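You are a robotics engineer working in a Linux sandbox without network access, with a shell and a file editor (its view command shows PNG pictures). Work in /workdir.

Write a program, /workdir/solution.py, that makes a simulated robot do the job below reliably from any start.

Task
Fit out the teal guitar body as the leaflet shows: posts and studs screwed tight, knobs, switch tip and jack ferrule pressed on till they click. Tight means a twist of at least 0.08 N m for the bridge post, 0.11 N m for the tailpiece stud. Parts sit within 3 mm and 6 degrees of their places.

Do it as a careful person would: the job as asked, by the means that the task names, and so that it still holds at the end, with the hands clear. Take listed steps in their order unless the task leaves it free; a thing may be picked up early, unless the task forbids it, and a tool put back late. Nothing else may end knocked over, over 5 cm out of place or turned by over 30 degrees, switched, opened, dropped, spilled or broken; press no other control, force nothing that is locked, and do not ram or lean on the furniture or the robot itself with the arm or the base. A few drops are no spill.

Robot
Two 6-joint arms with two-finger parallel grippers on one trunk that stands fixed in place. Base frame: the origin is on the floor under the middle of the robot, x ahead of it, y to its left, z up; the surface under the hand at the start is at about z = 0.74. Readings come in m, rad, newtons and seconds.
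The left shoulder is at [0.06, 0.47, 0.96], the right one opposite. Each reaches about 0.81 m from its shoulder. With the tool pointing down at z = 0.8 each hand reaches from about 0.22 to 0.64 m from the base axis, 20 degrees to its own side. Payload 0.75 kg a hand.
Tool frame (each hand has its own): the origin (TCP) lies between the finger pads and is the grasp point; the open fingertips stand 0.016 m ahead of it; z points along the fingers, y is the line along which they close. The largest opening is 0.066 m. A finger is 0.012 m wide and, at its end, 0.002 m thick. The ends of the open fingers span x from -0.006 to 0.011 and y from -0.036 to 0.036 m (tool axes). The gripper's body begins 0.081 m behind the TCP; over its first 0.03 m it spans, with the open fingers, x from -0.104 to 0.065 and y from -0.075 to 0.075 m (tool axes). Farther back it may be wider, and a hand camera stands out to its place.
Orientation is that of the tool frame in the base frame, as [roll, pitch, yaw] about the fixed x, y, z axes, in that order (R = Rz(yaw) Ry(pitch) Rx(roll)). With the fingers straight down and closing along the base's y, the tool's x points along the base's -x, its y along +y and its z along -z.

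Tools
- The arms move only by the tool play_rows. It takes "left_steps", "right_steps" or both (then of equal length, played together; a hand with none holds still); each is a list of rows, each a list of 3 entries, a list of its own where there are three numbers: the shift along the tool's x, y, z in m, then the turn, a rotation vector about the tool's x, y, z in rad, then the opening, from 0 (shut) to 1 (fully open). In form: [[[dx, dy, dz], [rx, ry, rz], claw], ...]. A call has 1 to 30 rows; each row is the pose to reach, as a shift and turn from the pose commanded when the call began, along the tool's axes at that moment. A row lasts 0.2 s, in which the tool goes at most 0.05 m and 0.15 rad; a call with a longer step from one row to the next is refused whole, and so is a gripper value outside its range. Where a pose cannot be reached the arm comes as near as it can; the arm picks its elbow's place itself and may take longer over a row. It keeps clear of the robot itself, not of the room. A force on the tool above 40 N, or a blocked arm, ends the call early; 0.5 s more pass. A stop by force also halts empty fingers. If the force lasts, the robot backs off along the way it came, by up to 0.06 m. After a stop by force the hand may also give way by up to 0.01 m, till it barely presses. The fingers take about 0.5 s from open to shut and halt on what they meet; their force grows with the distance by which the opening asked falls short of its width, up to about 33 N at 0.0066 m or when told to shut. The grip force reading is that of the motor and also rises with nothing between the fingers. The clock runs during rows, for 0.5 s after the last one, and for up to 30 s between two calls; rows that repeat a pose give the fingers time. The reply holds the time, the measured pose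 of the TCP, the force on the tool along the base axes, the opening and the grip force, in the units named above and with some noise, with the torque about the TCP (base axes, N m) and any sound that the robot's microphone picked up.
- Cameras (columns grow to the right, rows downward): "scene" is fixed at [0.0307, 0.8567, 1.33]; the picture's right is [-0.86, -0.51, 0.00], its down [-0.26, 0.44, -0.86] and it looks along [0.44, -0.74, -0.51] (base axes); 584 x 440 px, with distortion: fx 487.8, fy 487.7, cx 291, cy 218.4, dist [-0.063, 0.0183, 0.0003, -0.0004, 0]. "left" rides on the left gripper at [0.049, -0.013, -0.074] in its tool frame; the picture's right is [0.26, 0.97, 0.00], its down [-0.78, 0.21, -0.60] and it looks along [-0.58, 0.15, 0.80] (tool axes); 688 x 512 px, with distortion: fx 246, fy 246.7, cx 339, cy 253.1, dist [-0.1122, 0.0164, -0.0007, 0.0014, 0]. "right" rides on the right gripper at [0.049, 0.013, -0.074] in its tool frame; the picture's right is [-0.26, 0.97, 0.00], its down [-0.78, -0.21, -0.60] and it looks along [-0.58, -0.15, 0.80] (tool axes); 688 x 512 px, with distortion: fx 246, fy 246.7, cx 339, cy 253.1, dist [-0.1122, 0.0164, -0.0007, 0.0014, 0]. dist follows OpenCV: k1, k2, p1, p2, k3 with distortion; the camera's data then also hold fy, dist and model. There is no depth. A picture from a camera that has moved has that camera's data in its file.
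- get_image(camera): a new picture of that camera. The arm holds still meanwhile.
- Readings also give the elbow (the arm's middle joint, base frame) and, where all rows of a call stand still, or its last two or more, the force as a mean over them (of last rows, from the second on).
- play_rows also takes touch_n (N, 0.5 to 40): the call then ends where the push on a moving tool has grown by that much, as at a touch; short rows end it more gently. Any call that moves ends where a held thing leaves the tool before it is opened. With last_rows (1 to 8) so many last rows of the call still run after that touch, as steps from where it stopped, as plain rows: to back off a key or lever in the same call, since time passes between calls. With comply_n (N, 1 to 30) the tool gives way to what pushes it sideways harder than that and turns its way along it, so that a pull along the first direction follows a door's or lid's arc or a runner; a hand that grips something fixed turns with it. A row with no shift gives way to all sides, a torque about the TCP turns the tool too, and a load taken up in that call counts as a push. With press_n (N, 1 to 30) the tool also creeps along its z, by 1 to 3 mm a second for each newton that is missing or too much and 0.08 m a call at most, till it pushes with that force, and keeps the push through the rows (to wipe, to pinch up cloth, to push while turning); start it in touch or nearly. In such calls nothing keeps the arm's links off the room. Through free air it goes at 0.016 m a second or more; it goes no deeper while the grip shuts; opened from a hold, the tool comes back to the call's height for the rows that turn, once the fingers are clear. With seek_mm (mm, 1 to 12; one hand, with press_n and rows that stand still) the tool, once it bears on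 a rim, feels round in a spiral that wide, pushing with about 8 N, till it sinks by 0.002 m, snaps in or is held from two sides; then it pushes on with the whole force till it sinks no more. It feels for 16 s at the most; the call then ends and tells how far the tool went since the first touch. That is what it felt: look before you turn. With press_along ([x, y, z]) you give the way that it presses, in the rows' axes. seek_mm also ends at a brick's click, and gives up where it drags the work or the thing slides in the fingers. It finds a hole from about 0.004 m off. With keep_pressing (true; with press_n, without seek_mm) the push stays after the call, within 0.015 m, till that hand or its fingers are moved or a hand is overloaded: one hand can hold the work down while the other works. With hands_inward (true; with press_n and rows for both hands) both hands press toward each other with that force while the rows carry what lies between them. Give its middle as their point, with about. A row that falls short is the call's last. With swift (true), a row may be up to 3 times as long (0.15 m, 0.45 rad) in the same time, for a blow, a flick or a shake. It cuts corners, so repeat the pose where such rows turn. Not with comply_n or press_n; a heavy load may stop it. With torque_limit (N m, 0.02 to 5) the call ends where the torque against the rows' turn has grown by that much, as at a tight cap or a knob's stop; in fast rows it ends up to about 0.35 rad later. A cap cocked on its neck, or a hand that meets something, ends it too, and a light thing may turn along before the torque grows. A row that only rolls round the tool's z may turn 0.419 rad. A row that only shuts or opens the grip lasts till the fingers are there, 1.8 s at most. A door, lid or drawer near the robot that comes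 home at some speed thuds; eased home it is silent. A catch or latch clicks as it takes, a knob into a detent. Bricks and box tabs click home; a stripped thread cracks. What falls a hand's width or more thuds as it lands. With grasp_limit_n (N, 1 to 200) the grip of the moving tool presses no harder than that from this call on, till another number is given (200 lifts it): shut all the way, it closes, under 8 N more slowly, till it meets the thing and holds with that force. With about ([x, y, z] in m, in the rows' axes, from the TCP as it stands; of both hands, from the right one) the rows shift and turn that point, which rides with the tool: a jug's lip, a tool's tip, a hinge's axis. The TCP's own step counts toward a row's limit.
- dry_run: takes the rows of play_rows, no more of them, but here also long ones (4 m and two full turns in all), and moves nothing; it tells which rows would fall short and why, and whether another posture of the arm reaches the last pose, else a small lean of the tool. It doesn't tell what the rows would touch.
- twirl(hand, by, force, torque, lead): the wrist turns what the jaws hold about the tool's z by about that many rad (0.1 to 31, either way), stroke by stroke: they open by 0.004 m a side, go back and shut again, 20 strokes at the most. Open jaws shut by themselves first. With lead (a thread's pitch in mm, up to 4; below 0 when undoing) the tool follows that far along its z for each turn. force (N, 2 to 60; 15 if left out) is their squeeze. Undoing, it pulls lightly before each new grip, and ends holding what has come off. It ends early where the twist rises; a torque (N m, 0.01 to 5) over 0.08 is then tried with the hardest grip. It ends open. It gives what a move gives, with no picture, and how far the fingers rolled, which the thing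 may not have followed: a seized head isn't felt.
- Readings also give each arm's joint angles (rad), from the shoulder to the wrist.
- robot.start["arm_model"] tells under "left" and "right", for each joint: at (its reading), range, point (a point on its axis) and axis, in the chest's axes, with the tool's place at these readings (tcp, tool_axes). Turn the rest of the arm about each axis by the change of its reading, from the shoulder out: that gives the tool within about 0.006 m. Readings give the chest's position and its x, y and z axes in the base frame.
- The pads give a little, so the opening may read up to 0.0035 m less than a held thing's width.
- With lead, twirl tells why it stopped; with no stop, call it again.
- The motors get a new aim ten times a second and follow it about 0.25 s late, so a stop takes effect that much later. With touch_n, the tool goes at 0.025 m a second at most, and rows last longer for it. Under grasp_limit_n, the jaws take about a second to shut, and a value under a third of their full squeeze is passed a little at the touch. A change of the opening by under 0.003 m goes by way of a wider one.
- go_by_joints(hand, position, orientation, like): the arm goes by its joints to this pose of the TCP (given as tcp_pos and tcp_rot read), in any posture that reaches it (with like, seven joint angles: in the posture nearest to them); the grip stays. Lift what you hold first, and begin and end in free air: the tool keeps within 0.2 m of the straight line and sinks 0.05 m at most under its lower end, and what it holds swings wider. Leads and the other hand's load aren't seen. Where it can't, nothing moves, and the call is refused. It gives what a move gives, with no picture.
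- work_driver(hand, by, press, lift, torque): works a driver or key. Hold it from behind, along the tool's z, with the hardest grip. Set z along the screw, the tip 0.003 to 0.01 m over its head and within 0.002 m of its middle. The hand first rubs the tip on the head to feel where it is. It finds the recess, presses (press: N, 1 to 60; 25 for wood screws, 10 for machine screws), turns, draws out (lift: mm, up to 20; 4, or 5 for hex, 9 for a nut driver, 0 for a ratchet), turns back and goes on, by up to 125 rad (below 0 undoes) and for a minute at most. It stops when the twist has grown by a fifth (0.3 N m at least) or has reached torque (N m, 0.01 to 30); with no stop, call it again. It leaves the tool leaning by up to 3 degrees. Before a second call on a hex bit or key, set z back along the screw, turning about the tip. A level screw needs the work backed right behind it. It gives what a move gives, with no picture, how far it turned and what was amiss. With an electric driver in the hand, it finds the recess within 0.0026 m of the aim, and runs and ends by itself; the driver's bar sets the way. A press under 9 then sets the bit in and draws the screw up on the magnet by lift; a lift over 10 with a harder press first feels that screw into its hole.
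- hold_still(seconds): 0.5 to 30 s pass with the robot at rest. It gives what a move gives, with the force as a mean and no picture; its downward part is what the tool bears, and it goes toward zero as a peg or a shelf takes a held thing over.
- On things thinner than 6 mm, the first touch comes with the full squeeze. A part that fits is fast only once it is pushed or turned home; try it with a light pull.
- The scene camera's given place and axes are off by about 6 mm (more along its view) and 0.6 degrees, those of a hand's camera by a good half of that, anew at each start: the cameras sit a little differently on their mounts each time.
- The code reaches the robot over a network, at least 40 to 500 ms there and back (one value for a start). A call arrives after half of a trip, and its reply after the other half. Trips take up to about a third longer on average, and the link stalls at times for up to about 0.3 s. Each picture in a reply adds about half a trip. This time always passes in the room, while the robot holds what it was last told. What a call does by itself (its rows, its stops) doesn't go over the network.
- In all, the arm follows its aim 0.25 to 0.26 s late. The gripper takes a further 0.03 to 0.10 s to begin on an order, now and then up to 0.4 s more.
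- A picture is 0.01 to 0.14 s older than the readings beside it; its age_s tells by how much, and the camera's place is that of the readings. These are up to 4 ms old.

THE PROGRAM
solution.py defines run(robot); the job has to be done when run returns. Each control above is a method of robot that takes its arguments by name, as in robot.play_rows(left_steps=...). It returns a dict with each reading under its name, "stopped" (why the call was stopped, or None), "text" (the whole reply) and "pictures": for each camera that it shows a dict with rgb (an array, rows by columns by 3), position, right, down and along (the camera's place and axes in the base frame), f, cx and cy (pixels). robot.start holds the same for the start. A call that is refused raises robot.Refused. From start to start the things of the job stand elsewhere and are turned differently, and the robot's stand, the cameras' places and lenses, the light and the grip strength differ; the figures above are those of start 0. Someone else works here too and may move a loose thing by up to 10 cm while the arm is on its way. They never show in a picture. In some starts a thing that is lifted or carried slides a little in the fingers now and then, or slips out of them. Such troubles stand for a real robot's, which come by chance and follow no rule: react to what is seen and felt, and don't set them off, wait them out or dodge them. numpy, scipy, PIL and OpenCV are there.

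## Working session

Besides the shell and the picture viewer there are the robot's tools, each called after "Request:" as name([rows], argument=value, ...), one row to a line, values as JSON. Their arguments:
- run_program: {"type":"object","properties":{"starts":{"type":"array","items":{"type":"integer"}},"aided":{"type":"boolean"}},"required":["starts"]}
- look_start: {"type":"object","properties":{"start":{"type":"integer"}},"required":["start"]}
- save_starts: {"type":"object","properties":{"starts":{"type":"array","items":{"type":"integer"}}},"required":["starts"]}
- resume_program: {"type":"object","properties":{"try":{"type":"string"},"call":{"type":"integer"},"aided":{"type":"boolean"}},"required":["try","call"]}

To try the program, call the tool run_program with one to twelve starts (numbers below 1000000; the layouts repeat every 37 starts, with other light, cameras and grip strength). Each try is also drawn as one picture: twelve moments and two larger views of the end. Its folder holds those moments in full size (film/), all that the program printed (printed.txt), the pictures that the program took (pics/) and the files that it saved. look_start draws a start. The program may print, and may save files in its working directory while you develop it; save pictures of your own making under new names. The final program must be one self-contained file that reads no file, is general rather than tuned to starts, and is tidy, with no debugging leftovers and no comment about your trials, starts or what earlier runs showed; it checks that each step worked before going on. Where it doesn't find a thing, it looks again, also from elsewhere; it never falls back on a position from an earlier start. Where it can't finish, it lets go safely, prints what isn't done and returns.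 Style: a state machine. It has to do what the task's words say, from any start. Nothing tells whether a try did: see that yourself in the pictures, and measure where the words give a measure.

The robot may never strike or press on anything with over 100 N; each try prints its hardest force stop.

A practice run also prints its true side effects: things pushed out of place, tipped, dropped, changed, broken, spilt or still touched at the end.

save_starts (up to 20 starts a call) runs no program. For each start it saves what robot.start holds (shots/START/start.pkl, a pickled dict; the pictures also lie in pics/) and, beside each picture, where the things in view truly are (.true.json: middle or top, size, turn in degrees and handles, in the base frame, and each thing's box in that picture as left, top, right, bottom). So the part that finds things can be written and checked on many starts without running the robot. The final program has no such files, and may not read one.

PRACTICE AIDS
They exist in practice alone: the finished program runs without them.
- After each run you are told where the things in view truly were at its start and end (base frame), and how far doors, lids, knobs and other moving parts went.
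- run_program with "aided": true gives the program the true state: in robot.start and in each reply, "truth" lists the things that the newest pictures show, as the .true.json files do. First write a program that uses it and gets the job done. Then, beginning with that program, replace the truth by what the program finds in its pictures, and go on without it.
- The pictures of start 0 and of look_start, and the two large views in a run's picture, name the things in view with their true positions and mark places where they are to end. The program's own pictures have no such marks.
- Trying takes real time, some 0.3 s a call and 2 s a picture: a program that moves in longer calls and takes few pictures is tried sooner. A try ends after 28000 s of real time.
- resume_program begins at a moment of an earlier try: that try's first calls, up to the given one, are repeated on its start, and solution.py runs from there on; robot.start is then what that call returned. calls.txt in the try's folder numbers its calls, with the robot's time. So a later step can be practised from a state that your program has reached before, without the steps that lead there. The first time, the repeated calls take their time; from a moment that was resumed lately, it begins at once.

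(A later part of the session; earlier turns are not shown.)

```bash
cd /workdir/dev && wc -l src/*.py && cat build.py && cat src/a_kin.py src/b_vis.py
```

```text
  156 src/a_kin.py
  297 src/b_vis.py
  184 src/c_body.py
  303 src/d_parts.py
  235 src/e_arm.py
  157 src/f_bench.py
  120 src/g_plan.py
  540 src/h_job.py
 1992 total
import sys,glob,pickle,base64
# usage: build.py [extra.py ...] [run:call]   |  build.py final
src=''.join(open(f).read() for f in sorted(glob.glob('/workdir/dev/src/*.py')))
if sys.argv[1:]!=['final']:
    src+=open('/workdir/dev/devlog.py').read()
    for a in sys.argv[1:]:
        if ':' in a:
            r,c=a.split(':'); S=pickle.load(open(f'/workdir/runs/{r}/snaps.pkl','rb')); print('resume at',S[int(c)][0])
            src+='RESUME = %r\n'%base64.b64encode(pickle.dumps((int(c),*S[int(c)])))
        else: src+=open(a).read()
open('/workdir/solution.py','w').write(src); compile(src,'solution.py','exec')
"""Fits out the guitar body in the order of its leaflet.

Everything is placed by sight: wire-frame models of the fingers, the body and the parts are fitted
to the edges in the hand cameras' pictures. The body doubles as the calibration target of the arms.
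Poses are 4 x 4 matrices in metres; the models' own measures are given in millimetres.
"""
from copy import copy
from dataclasses import dataclass, field
from enum import Enum, auto
from functools import cached_property
from itertools import product

import cv2
import numpy as np
from scipy.fft import fft2, ifft2
from scipy.interpolate import CubicSpline
from scipy.ndimage import gaussian_filter1d, maximum_filter1d
from scipy.spatial.transform import Rotation

MM = 1e-3
UP = np.array([0.0, 0.0, 1.0])
norm = np.linalg.norm


# ---------------------------------------------------------------- poses

def rot_x(angle):
    c, s = np.cos(angle), np.sin(angle)
    return np.array([[1, 0, 0], [0, c, -s], [0, s, c]])


def rot_y(angle):
    c, s = np.cos(angle), np.sin(angle)
    return np.array([[c, 0, s], [0, 1, 0], [-s, 0, c]])


def rot_z(angle):
    c, s = np.cos(angle), np.sin(angle)
    return np.array([[c, -s, 0], [s, c, 0], [0, 0, 1]])


def rot(vector):
    return cv2.Rodrigues(np.array(vector, float))[0]


def rot_vector(matrix):
    return Rotation.from_matrix(matrix).as_rotvec()


def frame(position=(0, 0, 0), axes=np.eye(3)):
    pose = np.eye(4)
    pose[:3, :3], pose[:3, 3] = axes, position
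    return pose


def inverse(pose):
    return frame(-pose[:3, :3].T @ pose[:3, 3], pose[:3, :3].T)


def apply(pose, points):
    return points @ pose[:3, :3].T + pose[:3, 3]


def spun(angle):
    return frame(axes=rot_z(angle))


def shifted(pose, shift):
    return frame(pose[:3, 3] + shift, pose[:3, :3])


def twisted(pose, twist, pivot=None):
    """The pose shifted by twist[:3] and turned by twist[3:] about the pivot, along the outer axes."""
    pivot = pose[:3, 3] if pivot is None else pivot
    turn = rot(twist[3:])
    return frame(turn @ (pose[:3, 3] - pivot) + pivot + twist[:3], turn @ pose[:3, :3])


def twist_between(first, second):
    return np.r_[second[:3, 3] - first[:3, 3], rot_vector(second[:3, :3] @ first[:3, :3].T)]


def wrapped(angle, period=2 * np.pi):
    return (angle + period / 2) % period - period / 2


def yaw_of(pose):
    return np.arctan2(pose[1, 0], pose[0, 0])


def tilt_of(pose):
    return np.arccos(np.clip(pose[2, 2], -1, 1))


def apart(first, second):
    """The level distance between two poses."""
    return norm(first[:2, 3] - second[:2, 3])


def around(radius, count=16):
    angles = np.arange(count) * 2 * np.pi / count
    return radius * np.c_[np.cos(angles), np.sin(angles), 0 * angles]


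# ---------------------------------------------------------------- kinematics

class Linkage:
    """One arm's six joints: waist, shoulder, elbow, forearm roll, wrist pitch, wrist roll."""

    TOOL = np.array([[0.0, 0, 1], [0, 1, 0], [-1, 0, 0]])
    UPPER, BEND, FORE, HAND = 0.30594, 0.1961, 0.3, 0.19973

    def __init__(self, shoulder):
        self.shoulder = np.array(shoulder, float)

    def chain(self, q):
        """The tool's pose, a point on each joint's axis, and the axes."""
        waist = rot_z(q[0])
        elbow = self.shoulder + waist @ rot_y(q[1] + self.BEND)[:, 2] * self.UPPER
        fore = waist @ rot_y(q[1] + q[2] - np.pi / 2)
        wrist = elbow + fore[:, 0] * self.FORE
        hand = fore @ rot_x(q[3]) @ rot_y(q[4])
        tool = frame(wrist + hand[:, 0] * self.HAND, hand @ rot_x(q[5]) @ self.TOOL)
        points = np.array([self.shoulder, self.shoulder, elbow, wrist, wrist, wrist])
        return tool, points, np.array([UP, waist[:, 1], waist[:, 1], fore[:, 0], hand[:, 1], hand[:, 0]])

    def tool(self, q):
        return self.chain(q)[0]

    def jacobian(self, q):
        tool, points, axes = self.chain(q)
        return np.r_[np.cross(axes, tool[:3, 3] - points).T, axes.T]

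    def wrist(self, pose):
        """The way from the shoulder to the wrist."""
        return pose[..., :3, 3] - pose[..., :3, 2] * self.HAND - self.shoulder

    def stretch(self, pose):
        return norm(self.wrist(pose), axis=-1)

    def joints(self, pose):
        """The joint angles for a pose or an array of poses."""
        wrist, stretch = self.wrist(pose), self.stretch(pose)
        upper, fore, span = self.UPPER, self.FORE, np.clip(stretch, 0.02, self.UPPER + self.FORE - 1e-5)
        waist = np.arctan2(wrist[..., 1], wrist[..., 0])
        shoulder = (np.arccos(wrist[..., 2] / stretch) - self.BEND
                    - np.arccos((upper ** 2 + span ** 2 - fore ** 2) / (2 * upper * span)))
        elbow = np.pi + self.BEND - np.arccos((upper ** 2 + fore ** 2 - span ** 2) / (2 * upper * fore))
        dip = shoulder + elbow - np.pi / 2
        ahead = np.stack([np.cos(waist) * np.cos(dip), np.sin(waist) * np.cos(dip), -np.sin(dip)], -1)
        across = np.stack([-np.sin(waist), np.cos(waist), 0 * waist], -1)
        m = np.stack([ahead, across, np.cross(ahead, across)], -2) @ pose[..., :3, :3] @ self.TOOL.T
        return np.stack([waist, shoulder, elbow, np.arctan2(m[..., 1, 0], -m[..., 2, 0]),
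                         np.arccos(np.clip(m[..., 0, 0], -1, 1)), np.arctan2(m[..., 0, 1], m[..., 0, 2])], -1)


# ---------------------------------------------------------------- pictures and edges

# A picture's channels are brightness, red against green, and yellow against blue. An edge may name
# the change of colour that is met on crossing it to its left (into a counter-clockwise loop).
CHANNELS = np.array([[1 / 3, 1 / 3, 1 / 3], [1, -1, 0], [0.5, 0.5, -1]], np.float32)
ANY, DARKER, BRIGHTER = np.zeros(3), np.array([-1.0, 0, 0]), np.array([1.0, 0, 0])
TEALER = np.array([-0.3, -0.8, -0.52])


class Shot:
    """A picture with its lens, the place of its camera and the pixels that the fingers leave free."""

    def __init__(self, picture):
        self.rgb = np.ascontiguousarray(picture["rgb"], np.uint8)
        self.image = self.rgb.astype(np.float32) @ CHANNELS.T
        self.focal = np.array([picture["f"], picture.get("fy", picture["f"])], float)
        self.centre = np.array([picture["cx"], picture["cy"]], float)
        self.lens = np.array(picture.get("dist", np.zeros(5)), float)
        self.free = np.pad(np.ones(np.subtract(self.rgb.shape[:2], 6), np.uint8), 3)
        self.camera = np.eye(4)

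    def without(self, clouds, border=3):
        """A copy in which the pixels behind some convex clouds of points count as hidden."""
        shot = copy(self)
        shot.free = self.free.copy()
        for points in clouds:
            hull = cv2.convexHull(np.clip(self.project(points), -3000, 3000).round().astype(np.int32))
            cv2.fillConvexPoly(shot.free, hull, 0)
            cv2.polylines(shot.free, [hull], True, 0, 2 * border)
        return shot

    def pixels(self, local):
        """Projects points that are given in the camera's frame."""
        depth = np.maximum(local[..., 2], MM)
        x, y = local[..., 0] / depth, local[..., 1] / depth
        r = np.minimum(x * x + y * y, 6)
        k1, k2, p1, p2, k3 = self.lens
        gain = 1 + r * (k1 + r * (k2 + r * k3))
        u, v = np.clip(x, -3, 3), np.clip(y, -3, 3)
        return np.stack([x * gain + 2 * p1 * u * v + p2 * (r + 2 * u * u),
                         y * gain + p1 * (r + 2 * v * v) + 2 * p2 * u * v], -1) * self.focal + self.centre

    def project(self, points):
        return self.pixels((points - self.camera[:3, 3]) @ self.camera[:3, :3])

    def rays(self, pixels):
        matrix = np.array([[self.focal[0], 0, self.centre[0]], [0, self.focal[1], self.centre[1]], [0, 0, 1]])
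        flat = cv2.undistortPointsIter(np.array(pixels, float).reshape(-1, 1, 2), matrix, self.lens,
                                       None, None, (3, 30, 1e-6)).reshape(-1, 2)
        return np.c_[flat, np.ones(len(flat))] @ self.camera[:3, :3].T

    def on_level(self, pixels, height):
        rays = self.rays(pixels)
        return self.camera[:3, 3] + rays * ((height - self.camera[2, 3]) / np.minimum(rays[:, 2:], -1e-3))

    def shows(self, pixels):
        return sample(self.free, pixels, cv2.INTER_NEAREST) > 0

    def contour(self, points, tangents):
        """Pixels of edge points, their unit normals, and the length in pixels that each stands for."""
        pixels = self.project(points)
        along = (self.project(points + 0.1 * tangents) - pixels) * 10
        length = norm(along, axis=-1) + 1e-9
        return pixels, np.stack([along[..., 1], -along[..., 0]], -1) / length[..., None], length

    def find_edges(self, pixels, normals, changes, reach):
        """For each pixel the offset along its normal to the likeliest edge, and that edge's strength."""
        offsets = np.arange(-reach - 2, reach + 2.01, 0.5)
        across = pixels[:, None] + normals[:, None] * offsets[:, None]
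        along = np.c_[-normals[:, 1], normals[:, 0]][:, None]
        profile = sum(sample(self.image, across + k * along, cv2.INTER_CUBIC) for k in (-1, 0, 1)) / 3
        slope = 2 * gaussian_filter1d(profile, 1.2, axis=1, order=1)
        signed = np.maximum((slope * changes[:, None]).sum(2), 0)
        strength = np.where(changes.any(1)[:, None], signed, norm(slope, axis=2))
        before, here, after = strength[:, :-2], strength[:, 1:-1], strength[:, 2:]
        offsets = offsets[1:-1]
        nearness = np.exp(-0.8 * (offsets / reach) ** 2) * (abs(offsets) <= reach)
        score = np.sqrt(here) * (here >= before) * (here > after) * nearness
        best = np.arange(len(pixels)), score.argmax(1)
        a, b, c = before[best], here[best], after[best]
        fraction = np.clip(0.5 * (a - c) / (a - 2 * b + c - 1e-6), -0.5, 0.5)
        return offsets[best[1]] + 0.5 * fraction, b * (score[best] > 0)


def sample(image, pixels, method=cv2.INTER_LINEAR):
    """The image's values at an array of pixel positions."""
    flat = np.clip(pixels.reshape(-1, 2), -9, 2000).astype(np.float32)
    padded = np.pad(flat, ((0, 256 - len(flat) % 256), (0, 0))).reshape(-1, 256, 2)
    values = cv2.remap(image, padded, None, method, borderMode=cv2.BORDER_REPLICATE)
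    return values.reshape(-1, *image.shape[2:])[:len(flat)].reshape(*pixels.shape[:-1], *image.shape[2:])


class Shape:
    """A rigid thing as edges and upright solids.

    A row of the edge table holds a point, its tangent (as long as the spacing), a colour change and a weight.
    """

    RAY_STEPS = np.array([0.8, 1.6, 2.6, 4, 5.5, 7, 9, 11, 13.5, 16, 19, 23, 28, 34, 42]) * MM

    def __init__(self, spacing=1.5):
        self.spacing, self.lowest = spacing, -np.inf
        self.table = np.zeros((0, 10))
        self.cones, self.boxes = [], []
        self.corners = np.zeros((0, 3))

    @staticmethod
    def rows(points, tangents, weight, change=ANY):
        count = len(points)
        return np.c_[points * MM, np.broadcast_to(tangents * MM, (count, 3)),
                     np.tile(change, (count, 1)), np.full(count, float(weight))][:count * (weight > 0)]

    def line_rows(self, start, end, weight, change=ANY):
        start, end = np.array(start, float), np.array(end, float)
        count = max(2, round(norm(end - start) / self.spacing))
        shares = (np.arange(count)[:, None] + 0.8) / (count + 0.6)
        return self.rows(start + shares * (end - start), (end - start) / count, weight, change)

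    def line(self, start, end, weight=1.0, change=ANY):
        self.table = np.r_[self.table, self.line_rows(start, end, weight, change)]
        return self

    def loop(self, corners, z, weight=1.0, change=ANY):
        for start, end in zip(corners, np.roll(corners, -1, 0)):
            self.line((*start, z), (*end, z), weight, change)
        return self

    def circle(self, radius, z, at=(0, 0), weight=1.0, change=ANY):
        count = max(12, round(2 * np.pi * radius / min(self.spacing, 2)))
        angles = np.arange(count) * 2 * np.pi / count
        ring = radius * np.c_[np.cos(angles), np.sin(angles), 0 * angles]
        tangents = np.cross(UP, ring) * 2 * np.pi / count
        self.table = np.r_[self.table, self.rows(ring + (*at, z), tangents, weight, change)]
        self.corners = np.r_[self.corners, (ring + (*at, z)) * MM]
        return self

    def cone(self, radii, heights, at=(0, 0), weights=(1, 1, 1)):
        """The weights are those of the lower rim, the sides and the upper rim."""
        radii = np.broadcast_to(radii, 2)
        self.cones.append((*at, *radii, *heights, weights[1]))
        return self.circle(radii[0], heights[0], at, weights[0]).circle(radii[1], heights[1], at, weights[2])

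    def box(self, size, heights, at=(0, 0), weights=(1, 1, 1)):
        corners = rectangle(size, at)
        self.boxes.append((*at, size[0] / 2, size[1] / 2, *heights))
        for corner in corners:
            self.line((*corner, heights[0]), (*corner, heights[1]), weights[1])
            self.corners = np.r_[self.corners, np.array([(*corner, z) for z in heights]) * MM]
        return self.loop(corners, heights[0], weights[0]).loop(corners, heights[1], weights[2])

    def above(self, z):
        """A copy without the edges below a height."""
        shape = copy(self)
        shape.lowest = z * MM
        return shape

    def solids(self, pose):
        """The corners of each convex piece."""
        ring = np.array([(np.cos(angle), np.sin(angle), 0) for angle in np.arange(12) * np.pi / 6])
        for cx, cy, r0, r1, z0, z1, _ in self.cones:
            yield apply(pose, np.r_[r0 * ring + (cx, cy, z0), r1 * ring + (cx, cy, z1)] * MM)
        for cx, cy, hx, hy, z0, z1 in self.boxes:
            yield apply(pose, np.array(list(product((cx - hx, cx + hx), (cy - hy, cy + hy), (z0, z1)))) * MM)

    def holds(self, points, margin=-0.15):
        """Whether points lie in the solid, grown by a margin in mm."""
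        x, y, z = np.moveaxis(points / MM, -1, 0)
        inside = np.zeros(x.shape, bool)
        for cx, cy, r0, r1, z0, z1, _ in self.cones:
            radius = r0 + (r1 - r0) * (z - z0) / (z1 - z0) + margin
            inside |= (z > z0 - margin) & (z < z1 + margin) & (np.hypot(x - cx, y - cy) < radius)
        for cx, cy, hx, hy, z0, z1 in self.boxes:
            inside |= ((z > z0 - margin) & (z < z1 + margin)
                       & (abs(x - cx) < hx + margin) & (abs(y - cy) < hy + margin))
        return inside

    def hides(self, points, eye, margin=-0.15):
        towards = (eye - points) / norm(eye - points, axis=1, keepdims=True)
        return self.holds(points[:, None] + towards[:, None] * self.RAY_STEPS[:, None], margin).any(1)

    def outlines(self, eye):
        """The sides of the cones as they appear from the eye."""
        rows = []
        for cx, cy, r0, r1, z0, z1, weight in self.cones:
            ex, ey, ez = eye / MM - (cx, cy, z0)
            cosine = (r0 + (r1 - r0) * ez / (z1 - z0)) / (np.hypot(ex, ey) + 1e-6)
            for side in (-1, 1) if abs(cosine) < 1 and weight else ():
                angle = np.arctan2(ey, ex) + side * np.arccos(cosine)
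                c, s = np.cos(angle), np.sin(angle)
                rows.append(self.line_rows((cx + r0 * c, cy + r0 * s, z0), (cx + r1 * c, cy + r1 * s, z1), weight))
        return rows

    def edges(self, eye):
        table = np.concatenate([self.table] + self.outlines(eye))
        return table[~self.hides(table[:, :3], eye) & (table[:, 2] > self.lowest)]


def rectangle(size, at=(0, 0)):
    return np.array([[1, 1], [-1, 1], [-1, -1], [1, -1]]) * np.divide(size, 2) + at


@dataclass
class Fit:
    pose: np.ndarray
    support: float = 0.0        # the share of the model's visible edges that the picture confirms
    length: float = 0.0         # the length of those visible edges in pixels
    information: np.ndarray = field(default_factory=lambda: np.zeros((6, 6)))


def visible_edges(shot, shape, pose):
    """Points, pixels, normals, colour changes and weights of the edges that the shot should show."""
    table = shape.edges(apply(inverse(pose), shot.camera[:3, 3]))
    points = apply(pose, table[:, :3])
    pixels, normals, length = shot.contour(points, table[:, 3:6] @ pose[:3, :3].T)
    keep = shot.shows(pixels)
    weights = table[:, 9] * np.minimum(length, 6) / 4
    return points[keep], pixels[keep], normals[keep], table[keep, 6:9], weights[keep]


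def fit_shape(shots, shape, pose, prior, reaches=(5, 3, 2, 1.5), pivot=None):
    """Moves the shape onto the edges in the shots. The prior is the information about its first pose."""
    pivot = pose[:3, 3] if pivot is None else pivot
    twist, result = np.zeros(6), Fit(pose)
    for reach in reaches:
        now, rows = twisted(pose, twist, pivot), []
        for shot in shots:
            points, pixels, normals, changes, weights = visible_edges(shot, shape, now)
            if weights.sum() > 0.5:
                offsets, strength = shot.find_edges(pixels, normals, changes, reach)
                moved = shot.project(points[:, None] + np.eye(3) * 1e-5) - pixels[:, None]
                slope = (moved * normals[:, None]).sum(2) / 1e-5
                rows.append(np.c_[slope, np.cross(points - pivot - twist[:3], slope), offsets, weights, strength])
        if not rows:
            return Fit(pose)
        rows = np.concatenate(rows)
        slopes, offsets, weights = rows[:, :6], rows[:, 6], rows[:, 7]
        clear = rows[:, 8] ** 3 / (rows[:, 8] ** 3 + 5 ** 3)
        step, spread = np.zeros(6), 0.3 * reach
        for width in (4 * spread, 2 * spread, spread, spread):
            trust = weights * clear / (1 + ((offsets - slopes @ step) / width) ** 2) ** 1.5
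            information = (slopes.T * trust) @ slopes / spread ** 2
            step = np.linalg.solve(information + prior, (slopes.T * trust) @ offsets / spread ** 2 - prior @ twist)
        twist = twist + step
        confirmed = clear * np.exp(-((offsets - slopes @ step) / 0.9) ** 2)
        result = Fit(twisted(pose, twist, pivot), confirmed @ weights / weights.sum(), 4 * weights.sum(), information)
    return result


def search_shape(shots, shape, pose, prior, enough, tries=12, pivot=None):
    """Fits from the given pose and, until the support is enough, from others that the prior allows."""
    best, dice = Fit(pose), np.random.default_rng(0)
    scatter = dice.multivariate_normal(np.zeros(6), np.linalg.inv(prior), tries)
    for twist in np.r_[np.zeros((1, 6)), scatter]:
        fit = fit_shape(shots, shape, twisted(pose, twist, pivot), prior, (6, 4, 2.5, 1.5, 1.5), pivot)
        if fit.support > best.support + 0.02:
            best = fit
        if best.support > enough:
            break
    return best


def looseness(shifts_mm, turns_deg, axes=np.eye(3)):
    """The information matrix of a pose that is uncertain by so much along and about the axes."""
    both = np.kron(np.eye(2), axes)
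    spread = np.r_[np.broadcast_to(shifts_mm, 3) * MM, np.radians(np.broadcast_to(turns_deg, 3))]
    return both @ np.diag(1 / np.maximum(spread, 1e-6) ** 2) @ both.T


# ---------------------------------------------------------------- the fingers

FINGERTIP, FINGER_OFFSET, FULL_GAP = 16 * MM, 3.6 * MM, 66 * MM
# Convex pieces of the finger on the +y side, in mm from its pad's tip line.
FINGER_PIECES = [np.array(piece, float) for piece in (
    [(4.9, -0.2, 16), (-4.9, -0.2, 16), (4.9, 1.9, 16), (-4.9, 1.9, 16), (-29.5, 6.7, -52), (-28, 7, -57),
     (18.5, 4.3, -38), (15.6, 26, -38), (-20, 26, -52)],
    [(x, y, z) for y in (4.5, 25.5) for x, z in ((18.5, -37.5), (22.8, -41), (24.3, -46), (23, -52), (18, -57))],
    [(x, y, z) for x in (-17, 18.5) for y in (6.5, 26) for z in (-55, -72)])]


def finger_shape(gap):
    shape, pad = Shape(spacing=2.5), np.array([FINGER_OFFSET, gap / 2, 0]) / MM
    for start, end in (((4.87, -0.17, 16), (-4.87, -0.17, 16)), ((-4.87, -0.17, 16), (-23.2, 4.96, -34.4)),
                       ((11.6, 17.1, -18.2), (4.87, 1.9, 16))):
        shape.line(pad + start, pad + end, change=DARKER)
        shape.line((pad + end) * (1, -1, 1), (pad + start) * (1, -1, 1), change=DARKER)
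    return shape


def without_hand(shot, tool, gap):
    shares = np.linspace(0, 1, 9)[:, None, None, None]
    pieces = [apply(tool, (piece * MM + (FINGER_OFFSET, gap / 2, 0)) * (1, side, 1))
              for side in (1, -1) for piece in FINGER_PIECES]
    shot = shot.without([(shares * piece[:, None] + (1 - shares) * piece).reshape(-1, 3) for piece in pieces], 2)
    shot.free[int(0.88 * len(shot.free)):] = 0
    return shot
```

```bash
cd /workdir/dev && cat src/c_body.py
```

```text
# ---------------------------------------------------------------- the guitar body

# The body's frame: the origin lies on its face between the bridge posts, x points to the neck.
TABLE = 0.74
FACE = TABLE + 45 * MM
POST_HOLES = [(0, 37), (0, -37)]
STUD_HOLES = [(-48, 41), (-48, -41)]
JACK_HOLE = (-134, -50)
VOLUME_POTS = [(-7, -90), (-37, -130)]
TONE_POTS = [(-80, -85), (-98, -125)]
GUARD_PINS = [(50, -70), (160, -75)]
SWITCH = (188, 84)
CAVITIES = [(53, 0), (138, 0)]
BODY_OUTLINE = np.array([
    (245.7, 39.6), (235.7, 41.9), (224.7, 45.7), (223.4, 54.6), (231.0, 64.2), (249.8, 75.3), (269.2, 83.6),
    (272.7, 96.0), (266.5, 107.4), (249.3, 117.1), (224.9, 123.1), (199.9, 123.9), (169.8, 117.6), (139.0, 106.5),
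    (119.7, 98.4), (103.0, 96.2), (85.6, 98.8), (61.0, 110.8), (30.2, 128.4), (-0.1, 142.8), (-40.0, 152.1),
    (-80.0, 146.0), (-111.2, 128.3), (-136.0, 97.6), (-153.1, 58.4), (-162.3, 15.2), (-165.0, -25.1),
    (-161.4, -65.7), (-148.8, -104.3), (-126.8, -134.9), (-95.6, -153.5), (-50.1, -162.5), (-9.5, -156.7),
    (26.2, -141.0), (57.1, -120.2), (76.1, -109.5), (97.0, -104.6), (119.6, -107.7), (149.7, -115.0),
    (185.0, -123.1), (214.9, -123.2), (238.7, -117.1), (251.7, -107.1), (254.3, -90.0), (232.8, -77.7),
    (212.2, -65.8), (204.2, -52.6), (207.4, -43.9), (225.0, -40.8), (244.9, -39.0)])


class BodyShape(Shape):
    ROUNDING = 3.9

    def __init__(self):
        super().__init__(spacing=3)
        way = np.r_[0, np.cumsum(norm(np.diff(BODY_OUTLINE, axis=0), axis=1))]
        curve, steps = CubicSpline(way, BODY_OUTLINE), np.arange(0, way[-1], 5.0)
        self.rim, self.rim_tangents = np.c_[curve(steps), 0 * steps], np.c_[5 * curve(steps, 1), 0 * steps]
        for at in POST_HOLES + STUD_HOLES:
            self.circle(6.7, 0.2, at).circle(4, 0.2, at, change=DARKER)
        self.circle(8.75, 0.2, JACK_HOLE).circle(6, 0.2, JACK_HOLE, change=DARKER)
        for at in CAVITIES:
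            self.loop(rectangle((39.4, 71.3), at), 0)
        self.line((240, 27, 0), (176, 27, 0)).line((176, 27, 0), (176, -27, 0)).line((176, -27, 0), (240, -27, 0))
        angles = np.radians(np.arange(30, 360, 60))
        for at in VOLUME_POTS + TONE_POTS:
            self.loop(6.2 * np.c_[np.cos(angles), np.sin(angles)] + at, 2.35, 0.7)
            self.cone(2.85, (2.35, 11), at, (0.5, 1, 0.5))
        for at in GUARD_PINS:
            self.cone(2.4, (0, 5.9), at, (0.5, 1, 0.5))
        squares = ([rectangle((40, 72), at) for at in CAVITIES] + [rectangle((72, 54), (212, 0))]
                   + [rectangle((14, 14), at) for at in POST_HOLES + STUD_HOLES + [JACK_HOLE]]
                   + [rectangle((6, 6), at) for at in self.rim[:, :2]])
        self.hollows = [np.c_[square, np.zeros(4)] * MM for square in squares]
        self.cone(5.8, (0, 3.9), SWITCH, (0.3, 0, 1)).cone(2, (3.9, 14.5), SWITCH, (0, 1, 0))

    def outlines(self, eye):
        """Adds the far part of the rounded rim, where it stands against the table."""
        outward = np.cross(self.rim_tangents, UP) / norm(self.rim_tangents, axis=1, keepdims=True)
        sight = eye / MM - self.rim
        view = np.c_[(sight * outward).sum(1), sight[:, 2] + self.ROUNDING]
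        view /= norm(view, axis=1, keepdims=True)
        points = self.rim + self.ROUNDING * (outward * (view[:, 1:] - 1) - UP * (view[:, :1] + 1))
        far = view[:, 0] < -0.02
        return super().outlines(eye) + [self.rows(points[far], self.rim_tangents[far], 0.3, TEALER)]


def depth_in_body(points):
    """How far points of the body's frame lie inside its outline, in mm."""
    outline = BODY_OUTLINE.astype(np.float32)
    return np.array([cv2.pointPolygonTest(outline, (x / MM, y / MM), True) for x, y, _ in points])


def cover(maps, points, signs, pose):
    """The level pose, searched widely around the given one, at which the maps best match the points' signs."""
    for step, count in ((16 * MM, 14), (6 * MM, 3), (2 * MM, 3)):
        steps = np.arange(-count, count + 1) * step
        shifts = np.array([(x, y, 0) for x in steps for y in steps])[:, None]
        turned = [pose @ spun(3 * turn) for turn in steps if abs(turn) < 0.1]
        scores = np.array([sum(sample(values, shot.project(apply(each, points) + shifts)) @ signs
                               for shot, values in maps) for each in turned])
        turn, shift = np.unravel_index(scores.argmax(), scores.shape)
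        pose = shifted(turned[turn], shifts[shift, 0])
    return pose


def cover_teal(shot, pose):
    grid = np.array([(x, y, 0) for x in range(-210, 330, 12) for y in range(-210, 210, 12)]) * MM
    depth = depth_in_body(grid)
    keep = (depth > -40) & ~((abs(grid[:, 1]) < 50 * MM) & (grid[:, 0] > 28 * MM))
    teal = np.where((shot.image[..., 1] < -8) & (shot.image[..., 2] < 0), 1, -1).astype(np.float32) * shot.free
    return cover([(shot, teal)], grid[keep], np.sign(depth[keep]), pose)


def on_leaflet(across, up):
    """A point of the leaning leaflet, from the middle of its lower edge."""
    return np.array([0.5 * up, across, 2 + 0.866 * up]) * MM


def find_leaflet(shots, body):
    """Lays the white margin of the leaflet onto the shots."""
    pairs = [((y, 9), (y, 0), (-12 * MM, 0, 0)) for y in range(-200, 201, 16)]
    pairs += [((side * 203, up), (side * 226, up), 0) for side in (1, -1) for up in range(10, 290, 14)]
    points = np.array([(on_leaflet(*inner), on_leaflet(*outer) + off) for inner, outer, off in pairs]).reshape(-1, 3)
    whiteness = [shot.image[..., 0] - 3 * norm(shot.image[..., 1:], axis=2) for shot in shots]
    maps = [(shot, np.clip(white - 100, -60, 60) * shot.free) for shot, white in zip(shots, whiteness)]
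    return cover(maps, points, np.tile([1, -1], len(pairs)), frame((body[0, 3] + 0.25, body[1, 3], TABLE)))


def search_body(shot, guess, pivot):
    """Fits the body to a shot whose camera is known only roughly."""
    start, best, dice = cover_teal(shot, guess), Fit(guess), np.random.default_rng(0)
    for attempt in range(16):
        scatter = dice.normal(size=6) * (4 * MM, 4 * MM, 10 * MM, 0.04, 0.04, 0.02) * min(attempt, 1)
        rough = fit_shape([shot], BODY, twisted(start, scatter), looseness(20, 6), (16, 16, 12, 9, 6, 6, 4, 3))
        fit = fit_shape([shot], BODY, rough.pose, looseness(20, 6), (3, 2, 1.5), pivot)
        best = max(best, fit, key=lambda each: each.support)
        if best.support > 0.78:
            break
    return best


BODY = BodyShape()


# ---------------------------------------------------------------- calibration

class Calibration:
    """A Kalman filter over the body's place and the errors of both arms.

    An arm's errors are its joints' offsets, the twist of its base, the twist of its hand,
    the stretch of its two long links and the give of its forearm.
    """

    ARM = np.array([25, 6, 7, 50, 45, 45, 1.5, 1.5, 0.5, 4, 4, 1, 0.3, 0.3, 0.9, 2, 2, 2, 2.5, 2.5, 40]) * 1e-3
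    BODY = np.array([0.1, 0.1, 0.0002, 0.3])
    UNMODELLED = np.diag(np.repeat([0.25 * MM, 0.001], 3) ** 2)
    PLACES = {"left": slice(4, 25), "right": slice(25, 46)}

    def __init__(self, body):
        self.state = np.r_[body[:3, 3], yaw_of(body), np.zeros(42)]
        self.spread = np.diag(np.r_[self.BODY, self.ARM, self.ARM] ** 2)

    def body(self, state=None):
        state = self.state if state is None else state
        return frame(state[:3], rot_z(state[3]))

    def true_pose(self, arm, read, state=None):
        errors = (self.state if state is None else state)[self.PLACES[arm.name]]
        q = arm.linkage.joints(read)
        tool, points, axes = arm.linkage.chain(q)
        offsets = errors[:6] + np.eye(6)[3] * errors[20] * np.cross(tool[:3, 3] - points[3], axes[3])[2]
        pose = twisted(arm.linkage.tool(q + offsets) @ inverse(tool) @ read, errors[6:12], points[0])
        pose = shifted(pose, errors[18:20] @ np.diff(points[1:4], axis=0))
        return pose @ frame(errors[12:15], rot(errors[15:18]))

    def read_pose(self, arm, true):
        read = true
        for _ in range(5):
            read = read @ inverse(self.true_pose(arm, read)) @ true
        return read

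    def misfit(self, arm, read, seen, state):
        """The twist from the modelled tool to the tool that sees the body so, and its slopes."""
        def twist(values):
            return twist_between(self.true_pose(arm, read, values), self.body(values) @ inverse(seen))
        here = twist(state)
        return here, np.array([twist(state + step) - here for step in np.eye(len(state)) * 1e-6]).T / 1e-6

    def doubt(self, arm, read):
        """The covariance of the body's pose against the tool, about the tool's origin."""
        seen = inverse(self.true_pose(arm, read)) @ self.body()
        slopes = self.misfit(arm, read, seen, self.state)[1]
        return slopes @ self.spread @ slopes.T + self.UNMODELLED

    def learn(self, arm, read, seen, information):
        """Takes in the body's pose as it was seen in the tool's frame."""
        noise, state = 3 * np.linalg.inv(information + looseness(100, 30)) + self.UNMODELLED, self.state
        for _ in range(3):
            misfit, slopes = self.misfit(arm, read, seen, state)
            gain = self.spread @ slopes.T @ np.linalg.inv(slopes @ self.spread @ slopes.T + noise)
            state = self.state - gain @ (misfit + slopes @ (self.state - state))
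        kept = np.eye(len(state)) - gain @ slopes
        self.state, self.spread = state, kept @ self.spread @ kept.T + gain @ noise @ gain.T
        self.spread[self.PLACES[arm.name], self.PLACES[arm.name]] += np.diag((0.004 * self.ARM) ** 2)

    def loosen_body(self, distance):
        self.spread[:4, :4] += np.diag(np.array([1, 1, 0, 5]) * distance) ** 2
```

```bash
cd /workdir/dev && cat src/d_parts.py
```

```text
# ---------------------------------------------------------------- the parts

@dataclass
class Grip:
    """Where the fingertips go on a part (mm), its width there, and the heading of the tool's x."""
    point: tuple
    width: float
    heading: float = 0.0
    cost: float = 0.0
    seats: bool = True          # whether the part can be seated when held so


@dataclass(eq=False)
class Kind:
    name: str
    shape: Shape
    face: float                 # the height in mm of the level edges by which it is spotted
    period: float               # the turn after which it looks the same; 0 for a round part
    grips: list
    support: float              # the share of its edges that a clear sighting confirms
    light: tuple = (0, 9)       # the range of its brightness against its surroundings
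    yellow: tuple = (-9, 9)     # the range of its yellowness
    shelf: float = TABLE        # the height on which it is laid out
    rests: tuple = ()           # the tilts in degrees at which it can lie when it has fallen over

    @cached_property
    def height(self):
        return self.shape.corners[:, 2].max()

    @cached_property
    def radius(self):
        return norm(self.shape.corners[:, :2], axis=1).max()

    @cached_property
    def middle(self):
        return UP * self.height / 2

    @cached_property
    def filling(self):
        """Points all through the solid."""
        corners = self.shape.corners
        points = np.random.default_rng(0).uniform(corners.min(0), corners.max(0), (1500, 3))
        return points[self.shape.holds(points, -0.4)][:250]

    @cached_property
    def turns(self):
        """The turns that leave it as it was."""
        return np.array([spun(angle) for angle in np.arange(0, 2 * np.pi - 1e-6, self.period or np.pi / 12)])

    def distance(self, first, second):
        """How far its points move at the most from one pose to another."""
        return norm(apply(first, self.shape.corners) - apply(second, self.shape.corners), axis=1).max()

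    def resting(self, tilt):
        """Its pose at a tilt, on a floor at zero and with its middle over the origin."""
        axes = rot_y(tilt)
        return frame((-(axes @ self.middle)[0], 0, -(self.shape.corners @ axes[2]).min()), axes)


def pickup_shape(dot_weight):
    shape = Shape().box((37.6, 69.6), (0, 24), weights=(0.4, 0.4, 0)).loop(rectangle((36.4, 67.8)), 24.8)
    for x in (-9, 9):
        for y in np.arange(-2.5, 3) * 10.3:
            shape.circle(2.35, 25, (x, y), dot_weight)
    return shape


def ring_shape():
    shape, outside, window = Shape(), rectangle((46.7, 89.7)), rectangle((39.2, 71.2))
    for side in (1, -1):
        shape.box((3.75, 89.7), (0, 8), (side * 21.475, 0), (0, 0, 0))
        shape.box((46.7, 9.25), (0, 8), (0, side * 40.225), (0, 0, 0))
    for corner in outside:
        shape.line((*corner, 0), (*corner, 8), 0.4)
    return shape.loop(outside, 8).loop(outside, 0, 0.4).loop(window, 8).loop(window, 0, 0.4)


def bridge_shape():
    shape = Shape().box((12.9, 91.2), (0, 9.9), weights=(0.3, 0.3, 1))
    for k in np.arange(-2.5, 3):
        shape.box((5.7, 8.9), (9.9, 11), (1.4 * k, 10.25 * k), (0.4, 0, 0.2))
        shape.box((1.5, 6), (11, 13), (1.4 * k, 10.25 * k), (0, 0, 0))
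    return shape.circle(3.2, 9.9, (0, 37), 2).circle(3.2, 9.9, (0, -37), 2)


def tailpiece_shape():
    shape = Shape().box((16.8, 101.7), (0, 4.1), weights=(1, 1, 0.7))
    shape.box((17.5, 58), (4.1, 9.3), weights=(0.2, 0.3, 0.5)).box((13, 54), (9.3, 11.5), weights=(0, 0, 0))
    return shape.circle(4.9, 4.1, (0, 41)).circle(4.9, 4.1, (0, -41))


def guard_shape():
    outline = [(-72.1, 23.7), (-75.6, 3.6), (-76.9, -6.3), (-76, -12.6), (-72.9, -18.2), (-66.3, -21.5), (-57.1, -21.8),
               (-47.1, -19.7), (-37.2, -17.3), (-25.7, -16), (-14.2, -15.5), (-2.8, -16.1), (8.6, -17.4), (20.1, -19.7),
               (31.5, -22), (42.9, -23.5), (54.3, -24.1), (64.3, -22.9), (70.3, -20.1), (74.9, -15.6), (77.3, -9.1),
               (77.3, -2.1), (74.6, 7.7), (68.3, 23.7)]
    shape = Shape(spacing=2).box((154, 47.5), (0, 2.9), weights=(0, 0, 0)).loop(outline, 3, change=BRIGHTER)
    return shape.circle(2.6, 3, (-55, 2.5), 2).circle(2.6, 3, (55, -2.5), 2)


def knob_shape():
    return Shape().cone((12.3, 11.45), (0, 14.2), weights=(0.7, 1, 0.8)).cone(7.6, (14.2, 15.3), weights=(0, 0, 1))


def post_shape():
    shape = Shape().cone(3.8, (0, 11.5), weights=(0.2, 0.5, 0)).cone(9.6, (11.5, 18.6), weights=(0.2, 0.3, 1))
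    return shape.cone(2.2, (18.6, 29.1), weights=(0, 0.7, 0.7))


def stud_shape():
    shape = Shape().cone(3.9, (0, 16.6), weights=(0.5, 1, 0))
    return shape.cone(8.4, (16.6, 30.7), weights=(1, 1, 0)).circle(8.2, 30.8)


def ferrule_shape():
    shape = Shape().cone(6, (0, 11.3), weights=(0.2, 0.3, 0))
    return shape.cone(9.6, (11.3, 20), weights=(0.2, 0.3, 1)).circle(2.9, 20, change=DARKER)


class TipShape(Shape):
    """A cone under a dome."""

    RADIUS, CENTRE = 5.4, 13 * UP

    def __init__(self):
        super().__init__()
        self.cone((4.3, self.RADIUS), (0, 13), weights=(1, 1, 0)).cone((self.RADIUS, 2), (13, 18), weights=(0, 0, 0))

    def outlines(self, eye):
        sight = (eye / MM - self.CENTRE) / norm(eye / MM - self.CENTRE)
        normals = around(1, 24)[:, :2] @ np.linalg.svd(sight[None])[2][1:]
        normals = self.RADIUS * normals[normals[:, 2] > -0.2]
        return super().outlines(eye) + [self.rows(self.CENTRE + normals, np.cross(sight, normals) * np.pi / 12, 1)]


def washer_shape():
    return Shape().cone(16.7, (0, 1.6), weights=(0.2, 0, 1)).circle(6.4, 1.6)


def rack_shape():
    shape = Shape(spacing=3).box((34, 170), (0, 20), weights=(0.3, 0, 0.4))
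    for y in (-66, -22, 22, 66):
        shape.circle(4.2, 20, (0, y), 2, DARKER)
    return shape


def tray_shape():
    """The tray with its holders, in the frame of the pickguard that lies on it."""
    shape = Shape().box((172, 142), (-17, -11), (0, -40)).box((11, 64), (-11, 0), (-36, -2))
    shape.box((11, 64), (-11, 0), (36, -2)).cone(12, (-11, 3), (53, -80))
    return shape.cone(4, (-11, 5), (0, -80)).cone(9, (-11, -1), (-58, -80))


def bar_grips(width, z, offset):
    return [Grip((0, y, z), width, np.pi / 2, abs(y) / 20) for y in (0, -offset, offset)]


SILVERY, GOLDEN = (-9, 0.17), (0.33, 9)
POST = Kind("bridge post", post_shape(), 18.6, 0, [Grip((0, 0, 12.5), 19)], 0.75, yellow=SILVERY, rests=(61, 90, 126))
STUD = Kind("tailpiece stud", stud_shape(), 31, 0, [Grip((0, 0, 20), 17)], 0.75, yellow=GOLDEN, rests=(90, 150, 180))
FERRULE = Kind("jack ferrule", ferrule_shape(), 20, 0, [Grip((0, 0, 16), 20)], 0.75, yellow=SILVERY,
               rests=(72, 90, 180))
TIP = Kind("switch tip", TipShape(), 13, 0, [Grip((0, 0, 6), 10)], 0.6, (0.75, 9), (-9, 0.35), rests=(85,))
VOLUME_KNOB = Kind("amber knob", knob_shape(), 14.75, 0, [Grip((0, 0, 4), 24)], 0.75, yellow=GOLDEN, rests=(94, 180))
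TONE_KNOB = Kind("black knob", knob_shape(), 14.75, 0, [Grip((0, 0, 4), 24)], 0.75, (0, 0.8), (-9, 0.25), rests=(94, 180))
WASHER = Kind("switch washer", washer_shape(), 1.6, 0, [Grip((0, 0, -1.3), 33)], 0.8, (0.95, 9), shelf=TABLE + 16 * MM)
GUARD = Kind("pickguard", guard_shape(), 3, 2 * np.pi, [Grip((-12, 4, -0.6), 39, turn) for turn in (0, np.pi)], 0.8,
             shelf=TABLE + 17 * MM)
BLACK_PICKUP = Kind("black pickup", pickup_shape(0.6), 25, np.pi, bar_grips(38, 17.5, 22), 0.65, (0, 0.6))
SILVER_PICKUP = Kind("silver pickup", pickup_shape(0.1), 25, np.pi, bar_grips(38, 17.5, 22), 0.6, (0.7, 9), SILVERY)
RING = Kind("pickup ring", ring_shape(), 8, np.pi,
            bar_grips(47, 2, 30) + [Grip((0, y, 2), 9, 0, 2, False) for y in (-40.3, 40.3)], 0.8, (0.85, 9))
BRIDGE = Kind("bridge", bridge_shape(), 9.9, np.pi, bar_grips(14, 2.5, 24), 0.75, yellow=(-9, 0.3))
TAILPIECE = Kind("tailpiece", tailpiece_shape(), 4.1, np.pi, bar_grips(18, 2.5, 20), 0.7, yellow=GOLDEN)
RACK = Kind("rack", rack_shape(), 20, np.pi, [], 0.7)
TRAY = tray_shape()


class Fixing(Enum):
    LAID = auto()       # it only lies in its place
    GUIDED = auto()     # it slides into or over something
    PRESSED = auto()
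    SCREWED = auto()


@dataclass
class Thread:
    """The height (mm) of a screw's base where its thread begins, the twist (N m) that is tight, and the grip for turning."""
    start: float
    torque: float
    grip: Grip
    pitch: float = 1.25


@dataclass(eq=False)
class Step:
    """A part's place on the body, and the heights (mm) of its base where it meets its seat and when it is home."""
    kind: Kind
    at: tuple
    entry: float
    home: float
    fixing: Fixing
    thread: Thread = None

    def seat(self, height=None):
        return frame(np.array([*self.at, self.home if height is None else height]) * MM)

    def standing(self, pose):
        """How many mm over its home the part stands at a pose in the body's frame; infinite if it is off its seat."""
        kind = self.kind
        x, y, z = (apply(pose, kind.middle) - apply(self.seat(), kind.middle)) / MM
        turn = abs(wrapped(yaw_of(pose), kind.period)) if kind.period else 0
        return z if np.hypot(x, y) < 2.6 and tilt_of(pose) < 0.1 and turn < 0.06 and z > -4 else np.inf


LEAFLET = [
    *(Step(POST, at, 0, -11.2, Fixing.SCREWED, Thread(-6, 0.08, Grip((0, 0, 14.2), 20))) for at in POST_HOLES),
    Step(TAILPIECE, np.mean(STUD_HOLES, 0), 0, 0, Fixing.LAID),
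    *(Step(STUD, at, 4.6, -11.8, Fixing.SCREWED, Thread(-4, 0.11, Grip((0, 0, 26.5), 17))) for at in STUD_HOLES),
    Step(BRIDGE, np.mean(POST_HOLES, 0), 17.6, 6.7, Fixing.GUIDED),
    Step(BLACK_PICKUP, CAVITIES[0], 0, -15, Fixing.GUIDED),
    Step(SILVER_PICKUP, CAVITIES[1], 0, -15, Fixing.GUIDED),
    *(Step(RING, at, 9.5, 0, Fixing.GUIDED) for at in CAVITIES),
    Step(GUARD, np.mean(GUARD_PINS, 0), 5.9, 0, Fixing.GUIDED),
    Step(FERRULE, JACK_HOLE, 0, -11.5, Fixing.PRESSED),
    Step(WASHER, SWITCH, 3.9, 0, Fixing.GUIDED),
    Step(TIP, SWITCH, 14.5, 5.7, Fixing.PRESSED),
    *(Step(TONE_KNOB, at, 11.5, 2.3, Fixing.PRESSED) for at in TONE_POTS),
    *(Step(VOLUME_KNOB, at, 11.5, 2.3, Fixing.PRESSED) for at in VOLUME_POTS),
]


# ---------------------------------------------------------------- spotting parts

class Patch:
    """A level rectangle of the room as a raster of square millimetres."""

    def __init__(self, low, high):
        self.low = np.array(low, float)
        self.size = tuple(cv2.getOptimalDFTSize(int(n)) for n in (np.array(high) - low) / MM)

    def points(self, height):
        cells = np.moveaxis(np.indices(self.size), 0, -1)
        return np.dstack([self.low + cells * MM, np.full(self.size, height)])

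    def views(self, shots, height):
        """Each shot laid onto the patch, with a weight for every cell."""
        points = self.points(height).astype(np.float32)
        for shot in shots:
            pixels, sight = shot.project(points), shot.camera[:3, 3] - points
            seen = cv2.erode(shot.shows(pixels).astype(np.uint8), np.ones((5, 5)))
            yield sample(shot.image, pixels), (seen * (sight[..., 2] / (sight ** 2).sum(2)) ** 4).astype(np.float32)

    def edge_field(self, shots, height):
        """The edges on which the shots agree at this height, as complex numbers with the doubled direction."""
        total, weights = 0, 3.0
        for image, weight in self.views(shots, height):
            image = cv2.GaussianBlur(image, (0, 0), 0.7)
            slopes = cv2.Sobel(image, -1, 0, 1) / 8 + 1j * cv2.Sobel(image, -1, 1, 0) / 8
            edges = (slopes ** 2).sum(2)
            total, weights = total + weight * edges / (abs(edges) + 4.0 ** 2), weights + weight
        return total / weights


def spot(shots, patch, kind, floor, tilt, count):
    """The likeliest poses of parts of a kind at a tilt, by matching their edges as seen from above."""
    rest = kind.resting(tilt)
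    table = kind.shape.edges(apply(inverse(rest), UP))
    points, tangents, weights = apply(rest, table[:, :3]), table[:, 3:6] @ rest[:3, :3].T, table[:, 9]
    level = np.median(points[:, 2]) if tilt else kind.face * MM
    weights = weights > 0 if tilt else weights * (abs(points[:, 2] - level) < 0.6 * MM)
    spectrum = fft2(patch.edge_field(shots, floor + level).astype(np.complex64))
    best, yaws = np.zeros(patch.size, np.float32), np.zeros(patch.size)
    span = 2 * np.pi if np.sin(tilt) > 0.1 else kind.period
    for yaw in np.arange(0, span + 1e-6, 2.5 * MM / norm(points[:, :2], axis=1).max()):
        cells = (points @ rot_z(yaw).T / MM).round().astype(int)
        normals = (tangents[:, 1] - 1j * tangents[:, 0]) * np.exp(1j * yaw)
        template = np.zeros(patch.size, np.complex64)
        np.add.at(template, (cells[:, 0], cells[:, 1]), weights * normals ** 2 / (abs(normals) + 1e-9))
        score = ifft2(spectrum * fft2(template).conj()).real / (weights @ abs(normals))
        yaws[score > best] = yaw
        best = np.maximum(best, score).astype(np.float32)
    peaks = np.argwhere((best == cv2.dilate(best, np.ones((13, 13)))) & (best > 0.08))
    peaks = sorted(map(tuple, peaks), key=lambda cell: -best[cell])[:count]
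    return [frame((*(patch.low + np.array(cell) * MM), floor), rot_z(yaws[cell])) @ rest for cell in peaks]


def colour_at(shots, points):
    """The median colour of some points over the shots that show them."""
    colours = [sample(shot.image, pixels)[shot.shows(pixels)] for shot in shots for pixels in [shot.project(points)]]
    colours = np.concatenate(colours)
    return np.median(colours, axis=0) + (1, 0, 0) if len(colours) else np.array([1.0, 0, 0])


def colour_misfit(shots, kind, pose):
    """How far the colour at a pose lies outside the ranges of a kind."""
    outer = kind.filling[norm(kind.filling[:, :2], axis=1) > (0 if kind.period else 0.7 * kind.radius)]
    light, _, yellow = colour_at(shots, apply(pose, outer))
    beside = colour_at(shots, pose[:3, 3] + around(kind.radius + 15 * MM))[0]
    return sum(abs(value - np.clip(value, *limits))
               for value, limits in ((light / beside, kind.light), (yellow / light, kind.yellow)))
```

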